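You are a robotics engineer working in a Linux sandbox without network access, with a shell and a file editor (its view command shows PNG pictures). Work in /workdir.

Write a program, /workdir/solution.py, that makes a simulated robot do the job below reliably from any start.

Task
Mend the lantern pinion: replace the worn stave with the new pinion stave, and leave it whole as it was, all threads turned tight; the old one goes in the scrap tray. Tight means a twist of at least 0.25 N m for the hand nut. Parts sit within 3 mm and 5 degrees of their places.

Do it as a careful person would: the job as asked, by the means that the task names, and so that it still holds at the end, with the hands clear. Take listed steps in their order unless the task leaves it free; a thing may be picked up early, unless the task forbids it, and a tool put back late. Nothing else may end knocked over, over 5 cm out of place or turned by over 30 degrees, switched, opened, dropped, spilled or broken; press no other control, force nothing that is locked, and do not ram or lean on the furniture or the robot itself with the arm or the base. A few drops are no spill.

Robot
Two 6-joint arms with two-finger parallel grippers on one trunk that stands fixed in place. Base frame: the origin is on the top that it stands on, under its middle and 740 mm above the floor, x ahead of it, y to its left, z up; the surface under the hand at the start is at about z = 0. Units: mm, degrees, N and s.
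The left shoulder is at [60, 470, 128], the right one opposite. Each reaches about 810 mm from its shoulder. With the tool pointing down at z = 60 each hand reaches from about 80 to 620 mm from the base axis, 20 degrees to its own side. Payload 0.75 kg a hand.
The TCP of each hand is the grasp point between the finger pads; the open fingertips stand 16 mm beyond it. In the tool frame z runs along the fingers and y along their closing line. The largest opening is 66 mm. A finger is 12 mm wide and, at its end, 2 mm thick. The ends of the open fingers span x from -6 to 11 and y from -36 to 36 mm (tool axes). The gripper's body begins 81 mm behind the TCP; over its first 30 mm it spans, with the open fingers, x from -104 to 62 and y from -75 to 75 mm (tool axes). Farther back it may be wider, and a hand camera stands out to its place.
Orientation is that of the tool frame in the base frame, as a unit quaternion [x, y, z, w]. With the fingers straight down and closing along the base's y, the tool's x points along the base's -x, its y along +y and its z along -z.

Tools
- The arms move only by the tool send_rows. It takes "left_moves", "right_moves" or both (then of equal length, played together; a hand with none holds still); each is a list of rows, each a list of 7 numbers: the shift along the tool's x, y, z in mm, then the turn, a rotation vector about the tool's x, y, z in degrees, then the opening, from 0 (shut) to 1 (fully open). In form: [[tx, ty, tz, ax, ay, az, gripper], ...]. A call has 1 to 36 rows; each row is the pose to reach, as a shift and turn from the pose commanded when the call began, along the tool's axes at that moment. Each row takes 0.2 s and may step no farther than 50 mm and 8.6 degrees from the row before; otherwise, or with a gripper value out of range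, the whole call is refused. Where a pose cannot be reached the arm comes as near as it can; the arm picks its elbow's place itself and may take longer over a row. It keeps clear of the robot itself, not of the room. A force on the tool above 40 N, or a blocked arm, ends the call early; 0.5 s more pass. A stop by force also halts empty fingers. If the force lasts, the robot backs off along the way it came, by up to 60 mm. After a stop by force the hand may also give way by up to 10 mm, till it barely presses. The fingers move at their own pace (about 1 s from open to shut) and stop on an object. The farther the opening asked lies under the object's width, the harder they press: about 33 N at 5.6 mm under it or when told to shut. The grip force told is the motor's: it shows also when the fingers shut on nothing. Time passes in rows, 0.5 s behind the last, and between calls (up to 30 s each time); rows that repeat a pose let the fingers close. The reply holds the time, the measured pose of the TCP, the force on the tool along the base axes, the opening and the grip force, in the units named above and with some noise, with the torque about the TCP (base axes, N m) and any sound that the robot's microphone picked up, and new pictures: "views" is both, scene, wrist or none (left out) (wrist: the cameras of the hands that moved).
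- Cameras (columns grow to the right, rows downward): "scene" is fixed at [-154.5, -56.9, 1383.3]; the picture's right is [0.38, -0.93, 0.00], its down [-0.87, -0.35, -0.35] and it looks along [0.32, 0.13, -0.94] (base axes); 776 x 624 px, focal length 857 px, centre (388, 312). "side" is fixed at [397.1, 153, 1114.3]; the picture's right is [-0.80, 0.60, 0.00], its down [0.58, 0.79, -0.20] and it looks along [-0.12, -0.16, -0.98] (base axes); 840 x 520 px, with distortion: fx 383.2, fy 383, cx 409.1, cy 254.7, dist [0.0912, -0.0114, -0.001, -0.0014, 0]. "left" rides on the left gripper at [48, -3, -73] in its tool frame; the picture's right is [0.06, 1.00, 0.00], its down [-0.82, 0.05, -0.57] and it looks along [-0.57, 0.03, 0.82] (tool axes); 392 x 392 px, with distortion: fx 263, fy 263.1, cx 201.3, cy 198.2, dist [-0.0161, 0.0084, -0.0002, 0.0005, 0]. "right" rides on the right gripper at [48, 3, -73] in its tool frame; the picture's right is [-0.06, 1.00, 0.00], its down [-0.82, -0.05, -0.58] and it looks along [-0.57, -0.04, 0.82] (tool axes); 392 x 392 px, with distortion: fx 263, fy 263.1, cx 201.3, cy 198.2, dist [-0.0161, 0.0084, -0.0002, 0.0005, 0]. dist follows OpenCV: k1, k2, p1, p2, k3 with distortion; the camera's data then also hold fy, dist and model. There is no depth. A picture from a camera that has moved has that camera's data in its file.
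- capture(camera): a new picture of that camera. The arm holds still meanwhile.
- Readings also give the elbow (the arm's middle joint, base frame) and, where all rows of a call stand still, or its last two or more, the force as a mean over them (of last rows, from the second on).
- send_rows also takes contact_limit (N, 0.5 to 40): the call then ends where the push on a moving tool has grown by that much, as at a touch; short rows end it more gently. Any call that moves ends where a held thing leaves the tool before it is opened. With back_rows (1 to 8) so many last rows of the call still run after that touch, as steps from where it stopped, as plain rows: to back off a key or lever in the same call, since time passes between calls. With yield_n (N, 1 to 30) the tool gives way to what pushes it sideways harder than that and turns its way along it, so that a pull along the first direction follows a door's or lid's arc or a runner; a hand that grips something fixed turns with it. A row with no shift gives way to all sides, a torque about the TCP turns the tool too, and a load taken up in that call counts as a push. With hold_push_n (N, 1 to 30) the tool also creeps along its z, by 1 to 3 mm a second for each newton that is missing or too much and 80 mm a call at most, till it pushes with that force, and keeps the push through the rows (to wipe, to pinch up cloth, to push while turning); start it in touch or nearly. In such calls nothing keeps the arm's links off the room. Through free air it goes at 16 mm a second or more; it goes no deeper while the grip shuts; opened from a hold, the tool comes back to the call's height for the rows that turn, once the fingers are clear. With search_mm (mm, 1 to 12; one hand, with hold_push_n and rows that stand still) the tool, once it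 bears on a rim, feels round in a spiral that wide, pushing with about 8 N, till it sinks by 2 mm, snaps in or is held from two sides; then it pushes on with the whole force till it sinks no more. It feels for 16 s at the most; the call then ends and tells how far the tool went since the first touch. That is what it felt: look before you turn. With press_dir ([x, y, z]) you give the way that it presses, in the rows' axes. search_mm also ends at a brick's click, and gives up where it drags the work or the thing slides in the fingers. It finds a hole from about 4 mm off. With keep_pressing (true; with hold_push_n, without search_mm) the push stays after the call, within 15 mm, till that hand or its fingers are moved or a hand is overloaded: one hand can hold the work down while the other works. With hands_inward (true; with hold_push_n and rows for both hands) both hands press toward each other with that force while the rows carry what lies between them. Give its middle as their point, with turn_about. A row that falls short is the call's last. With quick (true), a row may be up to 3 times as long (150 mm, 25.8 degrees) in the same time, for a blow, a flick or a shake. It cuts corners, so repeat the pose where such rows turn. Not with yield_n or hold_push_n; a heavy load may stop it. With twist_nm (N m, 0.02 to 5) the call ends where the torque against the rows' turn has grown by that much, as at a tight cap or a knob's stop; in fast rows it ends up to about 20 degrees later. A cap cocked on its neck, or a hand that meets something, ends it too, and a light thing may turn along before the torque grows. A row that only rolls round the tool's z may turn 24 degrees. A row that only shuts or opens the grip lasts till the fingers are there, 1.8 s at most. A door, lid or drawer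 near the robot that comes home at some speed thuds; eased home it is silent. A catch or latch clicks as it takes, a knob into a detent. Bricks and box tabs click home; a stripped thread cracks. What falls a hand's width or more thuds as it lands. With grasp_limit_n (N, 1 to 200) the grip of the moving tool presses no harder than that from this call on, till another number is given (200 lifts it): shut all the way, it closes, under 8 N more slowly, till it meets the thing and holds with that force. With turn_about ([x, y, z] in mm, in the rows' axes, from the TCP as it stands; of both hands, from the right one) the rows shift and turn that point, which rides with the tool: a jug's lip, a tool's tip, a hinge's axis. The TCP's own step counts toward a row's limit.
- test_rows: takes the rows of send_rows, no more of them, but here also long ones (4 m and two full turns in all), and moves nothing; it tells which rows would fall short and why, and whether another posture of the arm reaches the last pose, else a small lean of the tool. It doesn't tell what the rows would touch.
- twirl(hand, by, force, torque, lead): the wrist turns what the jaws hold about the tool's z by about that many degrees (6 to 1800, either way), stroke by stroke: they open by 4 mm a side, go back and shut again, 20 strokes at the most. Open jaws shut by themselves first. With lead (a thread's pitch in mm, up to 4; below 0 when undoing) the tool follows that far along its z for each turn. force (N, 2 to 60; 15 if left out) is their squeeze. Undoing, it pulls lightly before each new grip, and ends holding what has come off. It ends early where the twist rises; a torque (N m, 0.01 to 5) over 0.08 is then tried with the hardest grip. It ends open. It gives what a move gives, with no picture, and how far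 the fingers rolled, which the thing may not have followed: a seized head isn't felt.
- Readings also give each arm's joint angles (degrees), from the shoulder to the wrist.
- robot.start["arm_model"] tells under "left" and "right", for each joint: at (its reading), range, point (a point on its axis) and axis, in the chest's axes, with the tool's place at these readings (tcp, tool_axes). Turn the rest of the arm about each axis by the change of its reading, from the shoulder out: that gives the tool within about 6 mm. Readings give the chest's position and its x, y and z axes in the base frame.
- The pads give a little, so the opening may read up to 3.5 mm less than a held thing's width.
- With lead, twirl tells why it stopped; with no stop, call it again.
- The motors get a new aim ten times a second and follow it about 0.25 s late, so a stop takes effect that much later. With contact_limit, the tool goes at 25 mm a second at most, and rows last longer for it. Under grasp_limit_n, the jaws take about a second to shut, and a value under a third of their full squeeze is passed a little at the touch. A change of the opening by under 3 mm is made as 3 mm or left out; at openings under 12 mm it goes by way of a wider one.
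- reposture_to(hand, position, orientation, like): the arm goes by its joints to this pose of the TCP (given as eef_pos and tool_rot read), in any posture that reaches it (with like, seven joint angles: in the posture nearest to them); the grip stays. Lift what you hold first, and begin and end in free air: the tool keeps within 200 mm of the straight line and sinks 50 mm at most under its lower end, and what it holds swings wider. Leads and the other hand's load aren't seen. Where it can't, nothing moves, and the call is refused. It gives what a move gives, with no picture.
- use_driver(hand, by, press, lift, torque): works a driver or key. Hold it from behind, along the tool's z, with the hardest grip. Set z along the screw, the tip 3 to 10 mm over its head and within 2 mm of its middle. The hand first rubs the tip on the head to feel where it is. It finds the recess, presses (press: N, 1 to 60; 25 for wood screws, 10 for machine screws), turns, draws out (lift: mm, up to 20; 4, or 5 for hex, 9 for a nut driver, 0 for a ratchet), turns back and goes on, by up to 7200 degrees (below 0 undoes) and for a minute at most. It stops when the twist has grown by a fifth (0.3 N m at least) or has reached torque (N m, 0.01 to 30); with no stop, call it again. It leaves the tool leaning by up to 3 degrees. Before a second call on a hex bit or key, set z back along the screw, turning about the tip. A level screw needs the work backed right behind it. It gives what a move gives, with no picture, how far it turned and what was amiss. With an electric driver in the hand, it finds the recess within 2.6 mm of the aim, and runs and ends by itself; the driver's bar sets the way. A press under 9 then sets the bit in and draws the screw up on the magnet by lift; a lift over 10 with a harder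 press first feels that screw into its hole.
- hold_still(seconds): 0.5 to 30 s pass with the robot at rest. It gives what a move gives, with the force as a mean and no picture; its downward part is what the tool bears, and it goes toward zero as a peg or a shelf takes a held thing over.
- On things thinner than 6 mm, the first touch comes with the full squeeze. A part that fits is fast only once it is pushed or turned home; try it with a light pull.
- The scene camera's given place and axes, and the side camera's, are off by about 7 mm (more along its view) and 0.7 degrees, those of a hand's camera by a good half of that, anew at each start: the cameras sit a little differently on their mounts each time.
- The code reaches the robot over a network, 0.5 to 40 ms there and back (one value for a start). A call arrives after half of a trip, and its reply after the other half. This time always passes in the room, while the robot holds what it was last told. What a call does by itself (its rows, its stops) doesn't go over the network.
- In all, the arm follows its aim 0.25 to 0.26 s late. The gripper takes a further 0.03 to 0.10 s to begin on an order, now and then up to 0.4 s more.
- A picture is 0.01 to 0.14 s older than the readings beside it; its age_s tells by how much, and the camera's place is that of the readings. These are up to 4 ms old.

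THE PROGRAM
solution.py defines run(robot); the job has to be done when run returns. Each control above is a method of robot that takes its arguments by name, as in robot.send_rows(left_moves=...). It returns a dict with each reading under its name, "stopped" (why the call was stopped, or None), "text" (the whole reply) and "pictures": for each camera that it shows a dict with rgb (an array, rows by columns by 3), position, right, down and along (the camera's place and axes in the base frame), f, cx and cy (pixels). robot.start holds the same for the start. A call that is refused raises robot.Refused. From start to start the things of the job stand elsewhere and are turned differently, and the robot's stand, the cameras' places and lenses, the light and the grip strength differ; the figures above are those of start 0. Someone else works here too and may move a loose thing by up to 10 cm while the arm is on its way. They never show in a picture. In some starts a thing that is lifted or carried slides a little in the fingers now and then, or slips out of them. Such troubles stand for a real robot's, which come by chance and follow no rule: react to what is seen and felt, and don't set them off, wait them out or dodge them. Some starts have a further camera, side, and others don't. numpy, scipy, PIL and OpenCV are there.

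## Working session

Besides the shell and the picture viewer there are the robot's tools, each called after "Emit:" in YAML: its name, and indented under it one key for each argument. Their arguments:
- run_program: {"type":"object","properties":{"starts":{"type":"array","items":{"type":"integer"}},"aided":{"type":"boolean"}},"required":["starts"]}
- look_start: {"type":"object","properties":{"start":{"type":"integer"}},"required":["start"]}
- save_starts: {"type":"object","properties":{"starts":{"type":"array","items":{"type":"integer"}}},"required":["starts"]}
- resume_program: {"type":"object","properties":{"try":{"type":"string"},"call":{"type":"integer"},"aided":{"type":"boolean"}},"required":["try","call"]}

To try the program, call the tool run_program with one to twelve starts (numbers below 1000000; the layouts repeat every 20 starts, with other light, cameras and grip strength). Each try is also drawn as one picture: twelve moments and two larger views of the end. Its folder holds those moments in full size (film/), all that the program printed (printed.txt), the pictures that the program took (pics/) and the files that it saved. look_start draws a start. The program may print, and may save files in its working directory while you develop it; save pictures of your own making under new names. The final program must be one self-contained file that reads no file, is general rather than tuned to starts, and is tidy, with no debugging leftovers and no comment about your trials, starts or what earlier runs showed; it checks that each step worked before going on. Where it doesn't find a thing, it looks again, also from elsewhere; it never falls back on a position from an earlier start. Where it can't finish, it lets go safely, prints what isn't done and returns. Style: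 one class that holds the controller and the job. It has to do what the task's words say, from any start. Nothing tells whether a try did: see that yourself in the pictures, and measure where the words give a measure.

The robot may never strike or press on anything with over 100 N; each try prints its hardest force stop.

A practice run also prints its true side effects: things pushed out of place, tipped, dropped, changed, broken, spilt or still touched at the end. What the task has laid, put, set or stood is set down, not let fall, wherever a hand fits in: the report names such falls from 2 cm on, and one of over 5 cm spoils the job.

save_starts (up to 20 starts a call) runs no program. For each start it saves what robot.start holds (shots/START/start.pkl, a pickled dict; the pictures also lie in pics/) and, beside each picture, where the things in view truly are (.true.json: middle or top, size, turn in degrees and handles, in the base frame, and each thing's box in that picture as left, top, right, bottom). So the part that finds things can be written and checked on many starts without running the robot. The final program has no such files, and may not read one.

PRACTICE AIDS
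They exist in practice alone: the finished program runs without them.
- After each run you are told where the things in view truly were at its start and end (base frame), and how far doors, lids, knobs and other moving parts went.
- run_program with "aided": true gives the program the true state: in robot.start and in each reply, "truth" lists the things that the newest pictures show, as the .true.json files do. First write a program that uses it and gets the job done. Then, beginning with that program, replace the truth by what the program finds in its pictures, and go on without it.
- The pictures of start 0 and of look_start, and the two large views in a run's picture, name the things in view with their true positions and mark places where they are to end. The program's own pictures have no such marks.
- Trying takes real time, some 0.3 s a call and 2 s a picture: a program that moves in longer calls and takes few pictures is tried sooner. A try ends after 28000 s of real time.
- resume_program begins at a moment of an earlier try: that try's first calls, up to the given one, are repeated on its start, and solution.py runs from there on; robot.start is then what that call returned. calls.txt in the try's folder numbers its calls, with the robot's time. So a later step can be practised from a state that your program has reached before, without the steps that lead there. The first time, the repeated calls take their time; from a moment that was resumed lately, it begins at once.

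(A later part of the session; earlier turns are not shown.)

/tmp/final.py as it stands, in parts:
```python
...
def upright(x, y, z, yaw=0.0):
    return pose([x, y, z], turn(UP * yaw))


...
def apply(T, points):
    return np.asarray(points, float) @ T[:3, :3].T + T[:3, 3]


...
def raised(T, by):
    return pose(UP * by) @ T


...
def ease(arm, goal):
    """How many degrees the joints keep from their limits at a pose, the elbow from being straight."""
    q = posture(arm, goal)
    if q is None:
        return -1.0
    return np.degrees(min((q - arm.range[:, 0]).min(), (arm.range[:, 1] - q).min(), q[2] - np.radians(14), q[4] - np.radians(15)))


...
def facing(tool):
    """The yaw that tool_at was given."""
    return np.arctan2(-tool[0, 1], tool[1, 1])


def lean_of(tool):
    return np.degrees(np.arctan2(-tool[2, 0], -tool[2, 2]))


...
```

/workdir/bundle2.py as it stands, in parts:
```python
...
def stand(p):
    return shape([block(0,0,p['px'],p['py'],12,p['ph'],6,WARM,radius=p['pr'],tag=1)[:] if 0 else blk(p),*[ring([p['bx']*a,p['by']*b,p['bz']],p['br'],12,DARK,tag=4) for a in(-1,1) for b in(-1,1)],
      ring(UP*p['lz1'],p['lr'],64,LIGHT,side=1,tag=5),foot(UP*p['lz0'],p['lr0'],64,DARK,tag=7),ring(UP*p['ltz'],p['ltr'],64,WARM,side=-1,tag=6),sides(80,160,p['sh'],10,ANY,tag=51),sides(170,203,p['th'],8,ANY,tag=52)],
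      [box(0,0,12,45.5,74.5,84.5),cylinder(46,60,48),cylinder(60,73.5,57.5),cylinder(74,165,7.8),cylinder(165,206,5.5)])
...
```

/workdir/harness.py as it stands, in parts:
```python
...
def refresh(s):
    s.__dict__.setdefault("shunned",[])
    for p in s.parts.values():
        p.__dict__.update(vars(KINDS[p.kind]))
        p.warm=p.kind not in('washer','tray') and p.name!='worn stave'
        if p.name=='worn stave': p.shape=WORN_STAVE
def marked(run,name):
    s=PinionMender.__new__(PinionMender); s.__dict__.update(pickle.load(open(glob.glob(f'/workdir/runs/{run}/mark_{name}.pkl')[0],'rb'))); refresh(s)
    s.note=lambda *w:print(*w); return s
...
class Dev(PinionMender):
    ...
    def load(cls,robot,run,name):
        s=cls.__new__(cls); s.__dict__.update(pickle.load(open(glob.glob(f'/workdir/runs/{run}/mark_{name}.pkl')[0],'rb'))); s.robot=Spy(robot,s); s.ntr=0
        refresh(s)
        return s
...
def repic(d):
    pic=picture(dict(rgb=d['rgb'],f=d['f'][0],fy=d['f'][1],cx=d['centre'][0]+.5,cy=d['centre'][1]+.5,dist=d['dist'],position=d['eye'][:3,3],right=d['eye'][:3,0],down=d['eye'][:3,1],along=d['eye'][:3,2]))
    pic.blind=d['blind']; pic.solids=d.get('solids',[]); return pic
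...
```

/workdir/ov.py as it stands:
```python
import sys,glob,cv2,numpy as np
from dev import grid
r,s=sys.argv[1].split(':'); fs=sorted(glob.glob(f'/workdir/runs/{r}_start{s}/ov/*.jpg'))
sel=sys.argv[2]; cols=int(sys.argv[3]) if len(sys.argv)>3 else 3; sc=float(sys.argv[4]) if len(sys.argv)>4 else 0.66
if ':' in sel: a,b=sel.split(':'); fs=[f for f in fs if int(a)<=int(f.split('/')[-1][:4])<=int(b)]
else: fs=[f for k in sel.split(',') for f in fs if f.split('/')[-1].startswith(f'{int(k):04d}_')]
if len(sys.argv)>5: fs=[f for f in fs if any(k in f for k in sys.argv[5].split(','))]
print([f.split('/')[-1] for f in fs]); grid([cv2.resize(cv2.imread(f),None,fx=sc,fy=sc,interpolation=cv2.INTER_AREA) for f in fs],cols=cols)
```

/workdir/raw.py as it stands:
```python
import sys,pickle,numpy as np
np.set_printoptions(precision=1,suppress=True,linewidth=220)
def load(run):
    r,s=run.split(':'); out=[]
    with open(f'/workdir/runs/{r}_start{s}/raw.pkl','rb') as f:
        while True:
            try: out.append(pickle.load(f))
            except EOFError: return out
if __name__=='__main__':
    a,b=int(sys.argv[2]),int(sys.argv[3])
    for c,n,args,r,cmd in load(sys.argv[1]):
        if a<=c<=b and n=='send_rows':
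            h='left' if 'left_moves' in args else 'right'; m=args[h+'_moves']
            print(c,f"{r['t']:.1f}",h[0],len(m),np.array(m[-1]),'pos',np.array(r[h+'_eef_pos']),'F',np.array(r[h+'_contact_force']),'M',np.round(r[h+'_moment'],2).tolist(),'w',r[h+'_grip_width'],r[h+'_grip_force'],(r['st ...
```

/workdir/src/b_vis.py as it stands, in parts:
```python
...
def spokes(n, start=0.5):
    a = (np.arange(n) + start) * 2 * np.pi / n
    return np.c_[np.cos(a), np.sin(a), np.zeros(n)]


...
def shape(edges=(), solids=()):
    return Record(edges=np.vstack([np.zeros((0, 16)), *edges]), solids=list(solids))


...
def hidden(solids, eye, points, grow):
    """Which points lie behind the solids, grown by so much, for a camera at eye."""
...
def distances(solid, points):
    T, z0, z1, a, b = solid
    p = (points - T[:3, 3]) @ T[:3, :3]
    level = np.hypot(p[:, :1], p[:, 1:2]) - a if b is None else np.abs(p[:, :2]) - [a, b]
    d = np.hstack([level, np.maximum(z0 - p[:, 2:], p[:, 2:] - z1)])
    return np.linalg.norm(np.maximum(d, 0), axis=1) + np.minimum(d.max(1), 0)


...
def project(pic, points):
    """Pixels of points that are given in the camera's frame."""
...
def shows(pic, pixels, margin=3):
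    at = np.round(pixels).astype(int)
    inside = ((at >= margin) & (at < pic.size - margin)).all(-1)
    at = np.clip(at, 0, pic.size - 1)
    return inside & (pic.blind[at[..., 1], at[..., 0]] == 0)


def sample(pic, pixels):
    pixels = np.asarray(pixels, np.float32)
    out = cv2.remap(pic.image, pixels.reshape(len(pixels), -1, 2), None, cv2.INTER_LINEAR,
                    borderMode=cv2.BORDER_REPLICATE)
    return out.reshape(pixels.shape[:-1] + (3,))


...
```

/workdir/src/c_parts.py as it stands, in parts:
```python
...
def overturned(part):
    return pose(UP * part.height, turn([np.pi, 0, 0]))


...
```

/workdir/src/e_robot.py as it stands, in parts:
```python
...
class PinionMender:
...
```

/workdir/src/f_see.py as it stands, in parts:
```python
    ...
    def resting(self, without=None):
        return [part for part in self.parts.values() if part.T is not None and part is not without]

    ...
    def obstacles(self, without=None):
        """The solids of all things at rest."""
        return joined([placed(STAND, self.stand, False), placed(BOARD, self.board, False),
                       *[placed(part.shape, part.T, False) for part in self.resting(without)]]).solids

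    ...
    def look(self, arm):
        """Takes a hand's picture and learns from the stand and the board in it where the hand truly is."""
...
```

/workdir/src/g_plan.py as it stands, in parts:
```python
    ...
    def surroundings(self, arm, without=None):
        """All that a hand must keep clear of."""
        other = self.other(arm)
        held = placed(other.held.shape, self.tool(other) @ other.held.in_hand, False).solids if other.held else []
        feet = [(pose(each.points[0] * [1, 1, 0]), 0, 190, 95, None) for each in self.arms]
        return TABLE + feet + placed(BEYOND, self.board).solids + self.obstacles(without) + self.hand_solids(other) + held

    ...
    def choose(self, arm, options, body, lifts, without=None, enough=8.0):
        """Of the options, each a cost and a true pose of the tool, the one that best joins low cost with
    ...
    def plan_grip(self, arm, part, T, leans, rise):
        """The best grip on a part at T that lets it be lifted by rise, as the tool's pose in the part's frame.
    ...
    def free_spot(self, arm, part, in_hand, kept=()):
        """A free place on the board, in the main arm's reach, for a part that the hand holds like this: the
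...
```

```bash
cd /workdir && python3 raw.py 029:116 272 286 | cut -c1-150; python3 ov.py 029:116 257,264,299,301 3 0.56 look
```

```text
272 426.5 r 1 [ 0.6 -0.1 -0.2  0.   0.   0.   0.8] pos [ 253.3 -125.9   71.2] F [1.5 3.7 5.4] M [-0.19, 0.14, -0.07] w 56.0 0.1 
273 427.9 r 2 [0. 0. 0. 0. 0. 0. 0.] pos [ 252.9 -126.6   69.5] F [0.9 1.8 4.4] M [-0.05, 0.2, -0.01] w 33.9 33.3 
274 428.6 r 1 [-1.1 -0.  -2.8  0.   0.   0.   0. ] pos [ 252.9 -126.8   69.5] F [-0.9 -0.3 -0.9] M [0.5, -0.14, 0.03] w 33.9 33.0 
275 429.3 r 1 [-1.2  0.  -2.7  0.   0.   0.   0. ] pos [ 252.4 -128.    69.8] F [-2.8 -0.8 -4.5] M [0.42, -0.17, 0.03] w 33.9 32.5 
276 430.0 r 1 [-2.1  0.3 -2.4  0.   0.   0.   0. ] pos [ 251.9 -129.2   70. ] F [-1.8 -4.2 -7.2] M [0.3, -0.18, 0.01] w 33.9 33.2 
277 430.8 r 1 [-2.9  0.5 -2.1 -0.3 -0.4  0.1  0. ] pos [ 252.1 -128.8   70.5] F [-3.  -4.  -8.4] M [0.21, -0.15, 0.05] w 33.9 33.2 
278 431.5 r 1 [-2.7  0.4 -2.2 -0.3 -0.4  0.1  0. ] pos [ 252.2 -127.5   72.4] F [-3.1 -5.3 -9. ] M [0.25, -0.2, 0.03] w 33.9 32.7 
279 432.2 r 1 [-1.9  0.1 -2.5  0.  -0.5 -0.   0. ] pos [ 252.4 -127.2   72.9] F [-0.7 -0.8 -9.2] M [0.18, 0.0, -0.02] w 33.9 33.0 
280 432.9 r 1 [-1.6  0.1 -2.6  0.  -0.5 -0.   0. ] pos [ 253.5 -126.1   75.6] F [ 1.2  5.4 -6. ] M [-0.27, 0.07, 0.01] w 33.9 32.6 
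281 433.8 r 1 [-1.1  0.  -2.8  0.   0.   0.   0. ] pos [ 253.4 -126.6   77.2] F [ -0.9   0.4 -11.5] M [0.28, -0.21, 0.03] w 33.9 33.2 
282 434.5 r 1 [-1.1  0.  -2.8  0.   0.   0.   0. ] pos [ 253.1 -127.3   79.8] F [ -1.4  -0.8 -12.4] M [0.27, -0.2, 0.03] w 33.9 32.8 
283 435.2 r 1 [-1.6  0.3 -2.6  0.   0.   0.   0. ] pos [ 253.3 -126.7   82.2] F [ -2.   -0.8 -11.5] M [0.26, -0.2, 0.01] w 33.9 33.2 
284 435.9 r 1 [-1.2  0.1 -2.8  0.   0.   0.   0. ] pos [ 253.5 -126.8   87. ] F [-1.1 -1.5 -9.7] M [0.27, -0.22, 0.05] w 34.6 0.0 
285 436.9 r 1 [-1.2  0.2 -2.7  0.   0.   0.   0. ] pos [ 254.  -126.3   89.8] F [0.  2.  0.3] M [-0.05, -0.04, 0.01] w 0.0 22.4 stopped in row 1 (righ
286 438.1 r 3 [0. 0. 0. 0. 0. 0. 0.] pos [ 254.  -126.4   89.8] F [0.9 2.7 0.7] M [-0.08, 0.0, 0.01] w 0.0 22.3 
['0257_094_look.jpg', '0264_096_look.jpg', '0299_098_look.jpg', '0301_102_look.jpg']
```

View /workdir/view/m.png

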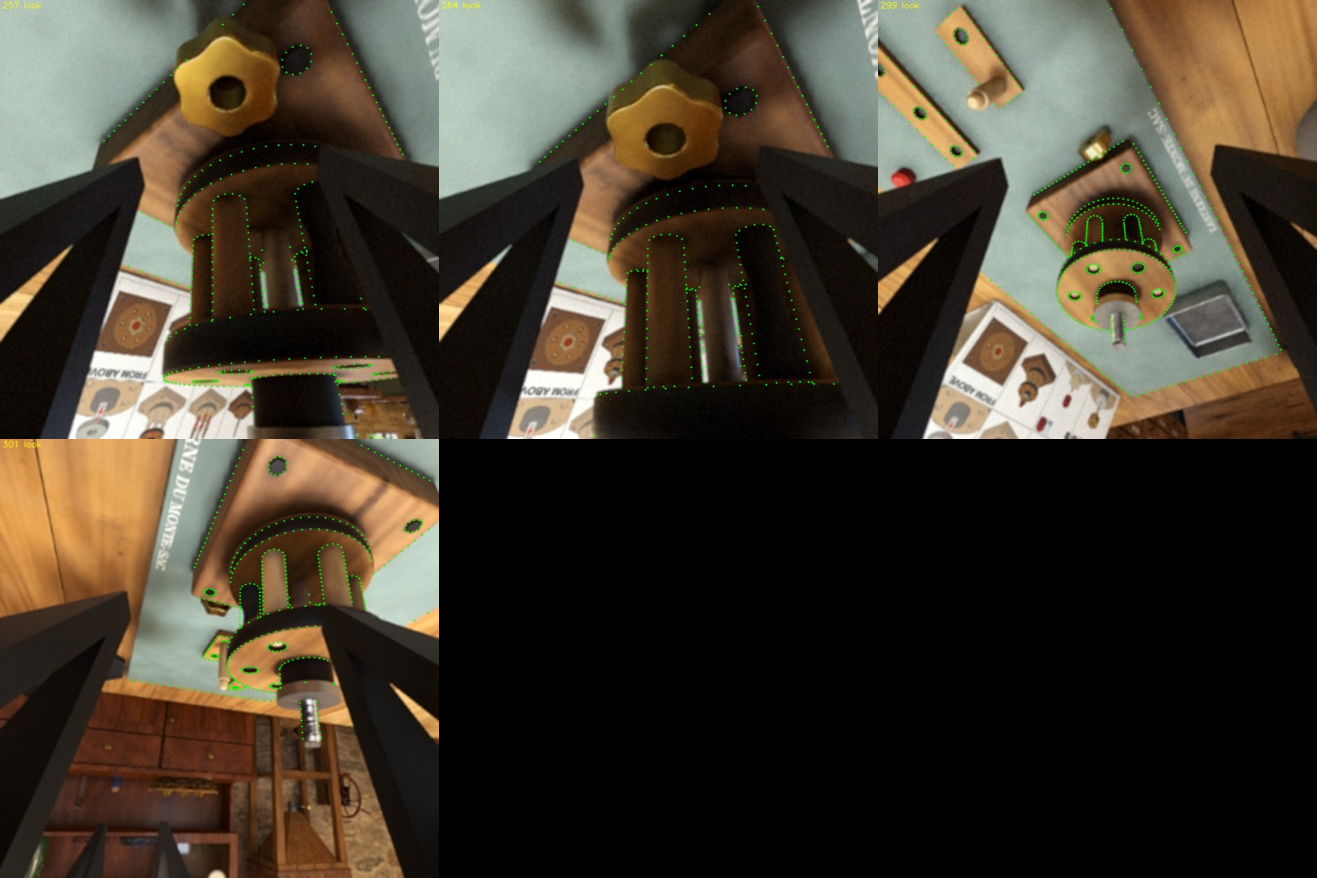

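```bash
cd /workdir && cat > t16.py <<'E'
from harness import *
def why(s,arm,goal,body,lifts,without=None):
    solids=s.surroundings(arm,without)
    r=[min((distances(so,apply(goal,body)+UP*l).min(),k) for k,so in enumerate(solids)) for l in lifts]
    return [(round(a,1),k) for a,k in r],[round(ease(arm,raised(goal,l))) for l in (lifts[0],lifts[-1])]
s=marked('029_start100','t2'); arm=s.main; p=arm.held; print('cap in hand lean',lean_of(inv(p.in_hand)),np.degrees(facing(inv(p.in_hand))),p.in_hand)
def ch(arm,options,body,lifts,without=None,enough=8):
    options=sorted(options,key=lambda o:o[0]); print(len(options))
    for c,g in options[:N]: print(round(c,1),g[:3,3].round(),'yaw',round(np.degrees(facing(g))),'lean',round(lean_of(g)),why(s,arm,g,body,lifts,without))
    return PinionMender.choose(s,arm,options,body,lifts,without,enough)
s.choose=ch; N=3
try: s.free_spot(arm,p,p.in_hand,s.kept)
except Trouble as t: print(t)
s=marked('029_start114','t2'); arm=s.main; p=s.parts['hand nut']; s.choose=ch; N=10; s.make_way=lambda *a:0
try: s.plan_grip(arm,p,p.T,LEANS,45)
except Trouble as t: print(t)
s=marked('029_start101','t4'); arm=s.main; p=s.parts['new stave']; s.choose=ch; N=6; s.make_way=lambda *a:0; print(p.T)
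for T in (p.T,p.T@overturned(p)):
    try:
        g=s.plan_grip(arm,p,T,TIPPING,45); print('lean',lean_of(g))
        s.plan_grip(arm,p,s.stand@upright(*s.socket[:2],61),[lean_of(g)],31)
    except Trouble as t: print(t)
print(np.degrees(arm.range))
E
python3 t16.py
```

```text
cap in hand lean 56.312953255075875 0.04155388852043444 [[-0.55  0.   -0.83 13.52]
 [-0.    1.    0.   -0.12]
 [ 0.83  0.   -0.55 15.33]
 [ 0.    0.    0.    1.  ]]
582
-4.7 [ 296. -168.   35.] yaw 52 lean 40 ([(np.float64(-5.7), 43), (np.float64(-3.0), 42), (np.float64(12.2), 42)], [-1, -4])
-4.7 [ 286. -168.   35.] yaw 53 lean 40 ([(np.float64(-6.1), 43), (np.float64(-3.7), 42), (np.float64(11.8), 42)], [-1, -4])
-4.7 [ 306. -168.   35.] yaw 51 lean 40 ([(np.float64(-5.9), 43), (np.float64(-3.5), 42), (np.float64(15.9), 42)], [-1, -4])
the right hand finds no room
35
1.5 [ 152. -354.   21.] yaw 22 lean 14 ([(np.float64(-53.4), 4), (np.float64(-53.4), 4), (np.float64(-48.6), 4)], [13, 20])
1.5 [ 152. -353.   21.] yaw 82 lean 14 ([(np.float64(-53.4), 4), (np.float64(-53.4), 4), (np.float64(-48.6), 4)], [13, 20])
2.0 [ 151. -354.   21.] yaw 22 lean 18 ([(np.float64(-60.4), 4), (np.float64(-60.4), 4), (np.float64(-54.2), 4)], [12, 18])
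2.0 [ 152. -354.   21.] yaw 82 lean 18 ([(np.float64(-60.4), 4), (np.float64(-60.4), 4), (np.float64(-54.2), 4)], [11, 18])
2.5 [ 151. -354.   21.] yaw 22 lean 22 ([(np.float64(-66.9), 4), (np.float64(-66.9), 4), (np.float64(-59.4), 4)], [10, 16])
2.5 [ 152. -355.   21.] yaw 82 lean 22 ([(np.float64(-66.9), 4), (np.float64(-66.9), 4), (np.float64(-59.5), 4)], [9, 16])
3.0 [ 150. -354.   21.] yaw 22 lean 26 ([(np.float64(-73.0), 4), (np.float64(-73.0), 4), (np.float64(-64.2), 4)], [8, 14])
3.0 [ 151. -355.   21.] yaw 82 lean 26 ([(np.float64(-73.0), 4), (np.float64(-73.0), 4), (np.float64(-64.2), 4)], [8, 14])
3.5 [ 149. -355.   21.] yaw 22 lean 30 ([(np.float64(-78.5), 4), (np.float64(-78.5), 4), (np.float64(-68.5), 4)], [6, 13])
3.5 [ 151. -356.   21.] yaw 82 lean 30 ([(np.float64(-78.5), 4), (np.float64(-78.5), 4), (np.float64(-68.5), 4)], [6, 12])
the right hand finds no room
[[   0.     -1.      0.04  266.21]
 [   0.      0.04    1.   -236.83]
 [  -1.      0.      0.     20.49]
 [   0.      0.      0.      1.  ]]
6
1.6 [ 269. -162.   28.] yaw 88 lean -40 ([(np.float64(-16.0), 6), (np.float64(-8.7), 6), (np.float64(-6.5), 29)], [31, 25])
2.4 [ 269. -163.   29.] yaw 88 lean -34 ([(np.float64(-9.0), 6), (np.float64(-7.0), 7), (np.float64(-6.8), 21)], [37, 31])
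3.1 [ 269. -164.   30.] yaw 88 lean -28 ([(np.float64(-6.5), 7), (np.float64(-6.5), 8), (np.float64(-4.8), 29)], [41, 37])
4.1 [ 269. -165.   31.] yaw 88 lean -20 ([(np.float64(-5.5), 37), (np.float64(-5.5), 37), (np.float64(-4.8), 37)], [46, 45])
5.4 [ 269. -166.   32.] yaw 88 lean -10 ([(np.float64(-4.0), 33), (np.float64(-4.0), 33), (np.float64(-1.5), 32)], [48, 55])
6.6 [ 269. -168.   32.] yaw 88 lean 0 ([(np.float64(-3.8), 33), (np.float64(-3.8), 35), (np.float64(13.4), 32)], [37, 46])
the right hand finds no room
6
7.1 [ 267. -226.   28.] yaw -92 lean -40 ([(np.float64(-2.2), 11), (np.float64(8.5), 11), (np.float64(36.5), 11)], [18, 22])
7.9 [ 267. -225.   29.] yaw -92 lean -34 ([(np.float64(-1.4), 11), (np.float64(8.2), 11), (np.float64(36.4), 11)], [15, 22])
8.6 [ 267. -224.   30.] yaw -92 lean -28 ([(np.float64(-1.6), 11), (np.float64(7.8), 11), (np.float64(36.4), 11)], [15, 23])
9.6 [ 267. -223.   31.] yaw -92 lean -20 ([(np.float64(-1.8), 11), (np.float64(7.4), 11), (np.float64(36.6), 11)], [18, 27])
10.9 [ 267. -222.   32.] yaw -92 lean -10 ([(np.float64(-0.7), 11), (np.float64(7.4), 11), (np.float64(37.0), 11)], [25, 34])
12.1 [ 267. -220.   32.] yaw -92 lean 0 ([(np.float64(-0.1), 11), (np.float64(7.9), 11), (np.float64(37.7), 11)], [30, 30])
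the right hand finds no room
[[-175.  175.]
 [-104.   70.]
 [   2.  178.]
 [-175.  175.]
 [-105.  126.]
 [-175.  175.]]
```

View /workdir/start0/pics/000_scene.png

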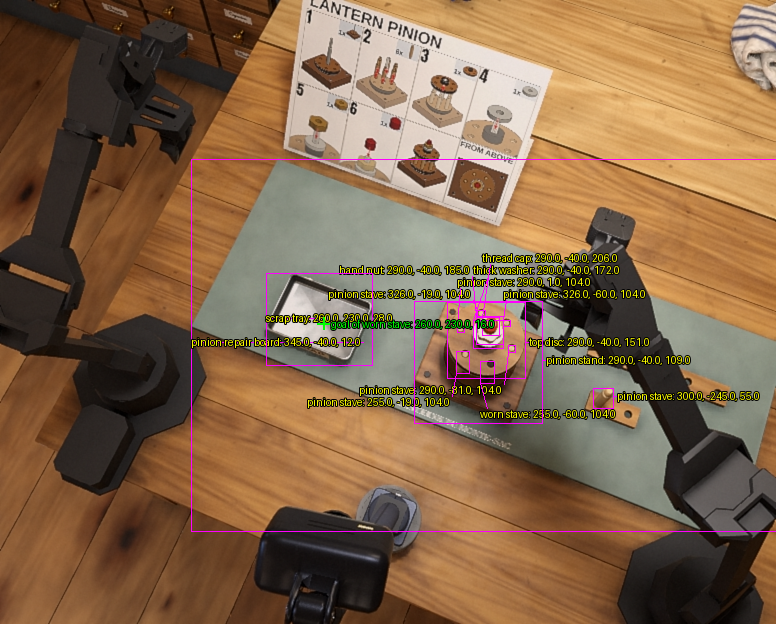

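```bash
cd /workdir && cat > t17.py <<'E'
from harness import *
# colours of parts and of wood, as the hands' cameras see them
rows={}
def col(pic,pts):
    px=project(pic,apply(inv(pic.eye),pts)); ok=shows(pic,px)
    if ok.sum()<3: return None
    c=sample(pic,px[ok])+10; return np.median(np.log(c[:,0]/c[:,1])),np.median(np.log(c[:,1]/c[:,2]))
import random; random.seed(1)
fs=glob.glob('runs/02[689]_start*/ov/*look.pkl'); random.shuffle(fs)
for f in fs[:900]:
    d=pickle.load(open(f,'rb')); pic=repic(d[0]); st=d[5]
    s=PinionMender.__new__(PinionMender); s.__dict__.update(st); refresh(s)
    for p in s.resting():
        if p.kind in('tray',) or p.name.startswith('stave'): continue
        if p.mounted and p.kind in('washer',): continue
        _, z0, z1, r, _ = max(p.shape.solids, key=lambda solid: solid[3] * (solid[2] - solid[1]))
        pts=apply(p.T,np.vstack([0.6 * r * spokes(5) + UP * (z0 + z1) / 2, np.outer([0.8 * z0 + 0.2 * z1, 0.2 * z0 + 0.8 * z1], UP)]))
        if hidden(s.obstacles(p)+pic.solids,pic.eye[:3,3],pts,2.).any() or np.linalg.norm(pts[0]-pic.eye[:3,3])>420: continue
        c=col(pic,pts)
        if c: rows.setdefault(p.name,[]).append(c)
    for n,P in (('base',[60,-55,48]),('holder',[100,-255,24]),('board',[0,130,12]),('table',[-160,-100,0])):
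        pts=apply(s.stand,P+4*spokes(5))
        if hidden(s.obstacles()+pic.solids,pic.eye[:3,3],pts+UP*3,0.).any(): continue
        c=col(pic,pts)
        if c: rows.setdefault(n,[]).append(c)
for n,v in rows.items():
    v=np.array(v); print(f'{n:12}',len(v),'R/G',np.percentile(v[:,0],[2,10,50,90,98]),'G/B',np.percentile(v[:,1],[2,10,50,90,98]),'diff',np.percentile(v[:,1]-v[:,0],[2,10,50,90,98]))
E
python3 t17.py; python3 - <<'E'
import cv2
im=cv2.imread('/workdir/runs/027_start48/film/00_0s.png'); print(im.shape); cv2.imwrite('/workdir/view/m.png',im)
E
```

```text
base         191 R/G [0.2  0.25 0.27 0.31 0.43] G/B [0.29 0.33 0.39 0.43 0.48] diff [0.04 0.07 0.11 0.14 0.16]
hand nut     83 R/G [0.   0.05 0.28 0.36 0.52] G/B [0.09 0.34 0.83 0.89 0.95] diff [0.02 0.15 0.54 0.62 0.66]
thread cap   101 R/G [0.37 0.89 1.08 1.2  1.24] G/B [0.02 0.06 0.11 0.16 0.2 ] diff [-1.11 -1.06 -0.97 -0.81 -0.18]
top disc     44 R/G [0.2  0.24 0.31 0.35 0.44] G/B [0.22 0.24 0.45 0.54 0.55] diff [-0.04  0.02  0.12  0.19  0.23]
new stave    172 R/G [0.21 0.24 0.32 0.45 0.52] G/B [0.38 0.4  0.51 0.64 0.69] diff [0.09 0.14 0.17 0.22 0.24]
holder       315 R/G [0.22 0.25 0.29 0.37 0.48] G/B [0.41 0.48 0.58 0.64 0.68] diff [0.02 0.18 0.29 0.32 0.34]
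worn stave   24 R/G [0.09 0.1  0.2  0.36 0.39] G/B [0.06 0.07 0.14 0.49 0.51] diff [-0.08 -0.07 -0.    0.12  0.13]
board        256 R/G [-0.12 -0.11 -0.08  0.05  0.45] G/B [0.02 0.05 0.07 0.12 0.57] diff [-0.02  0.13  0.15  0.16  0.18]
table        233 R/G [0.29 0.3  0.36 0.44 0.55] G/B [0.45 0.48 0.59 0.66 0.71] diff [0.12 0.16 0.22 0.25 0.27]
washer       38 R/G [-0.03 -0.01  0.03  0.08  0.18] G/B [-0.    0.    0.05  0.15  0.19] diff [-0.02 -0.02  0.03  0.08  0.1 ]
(400, 640, 3)
```

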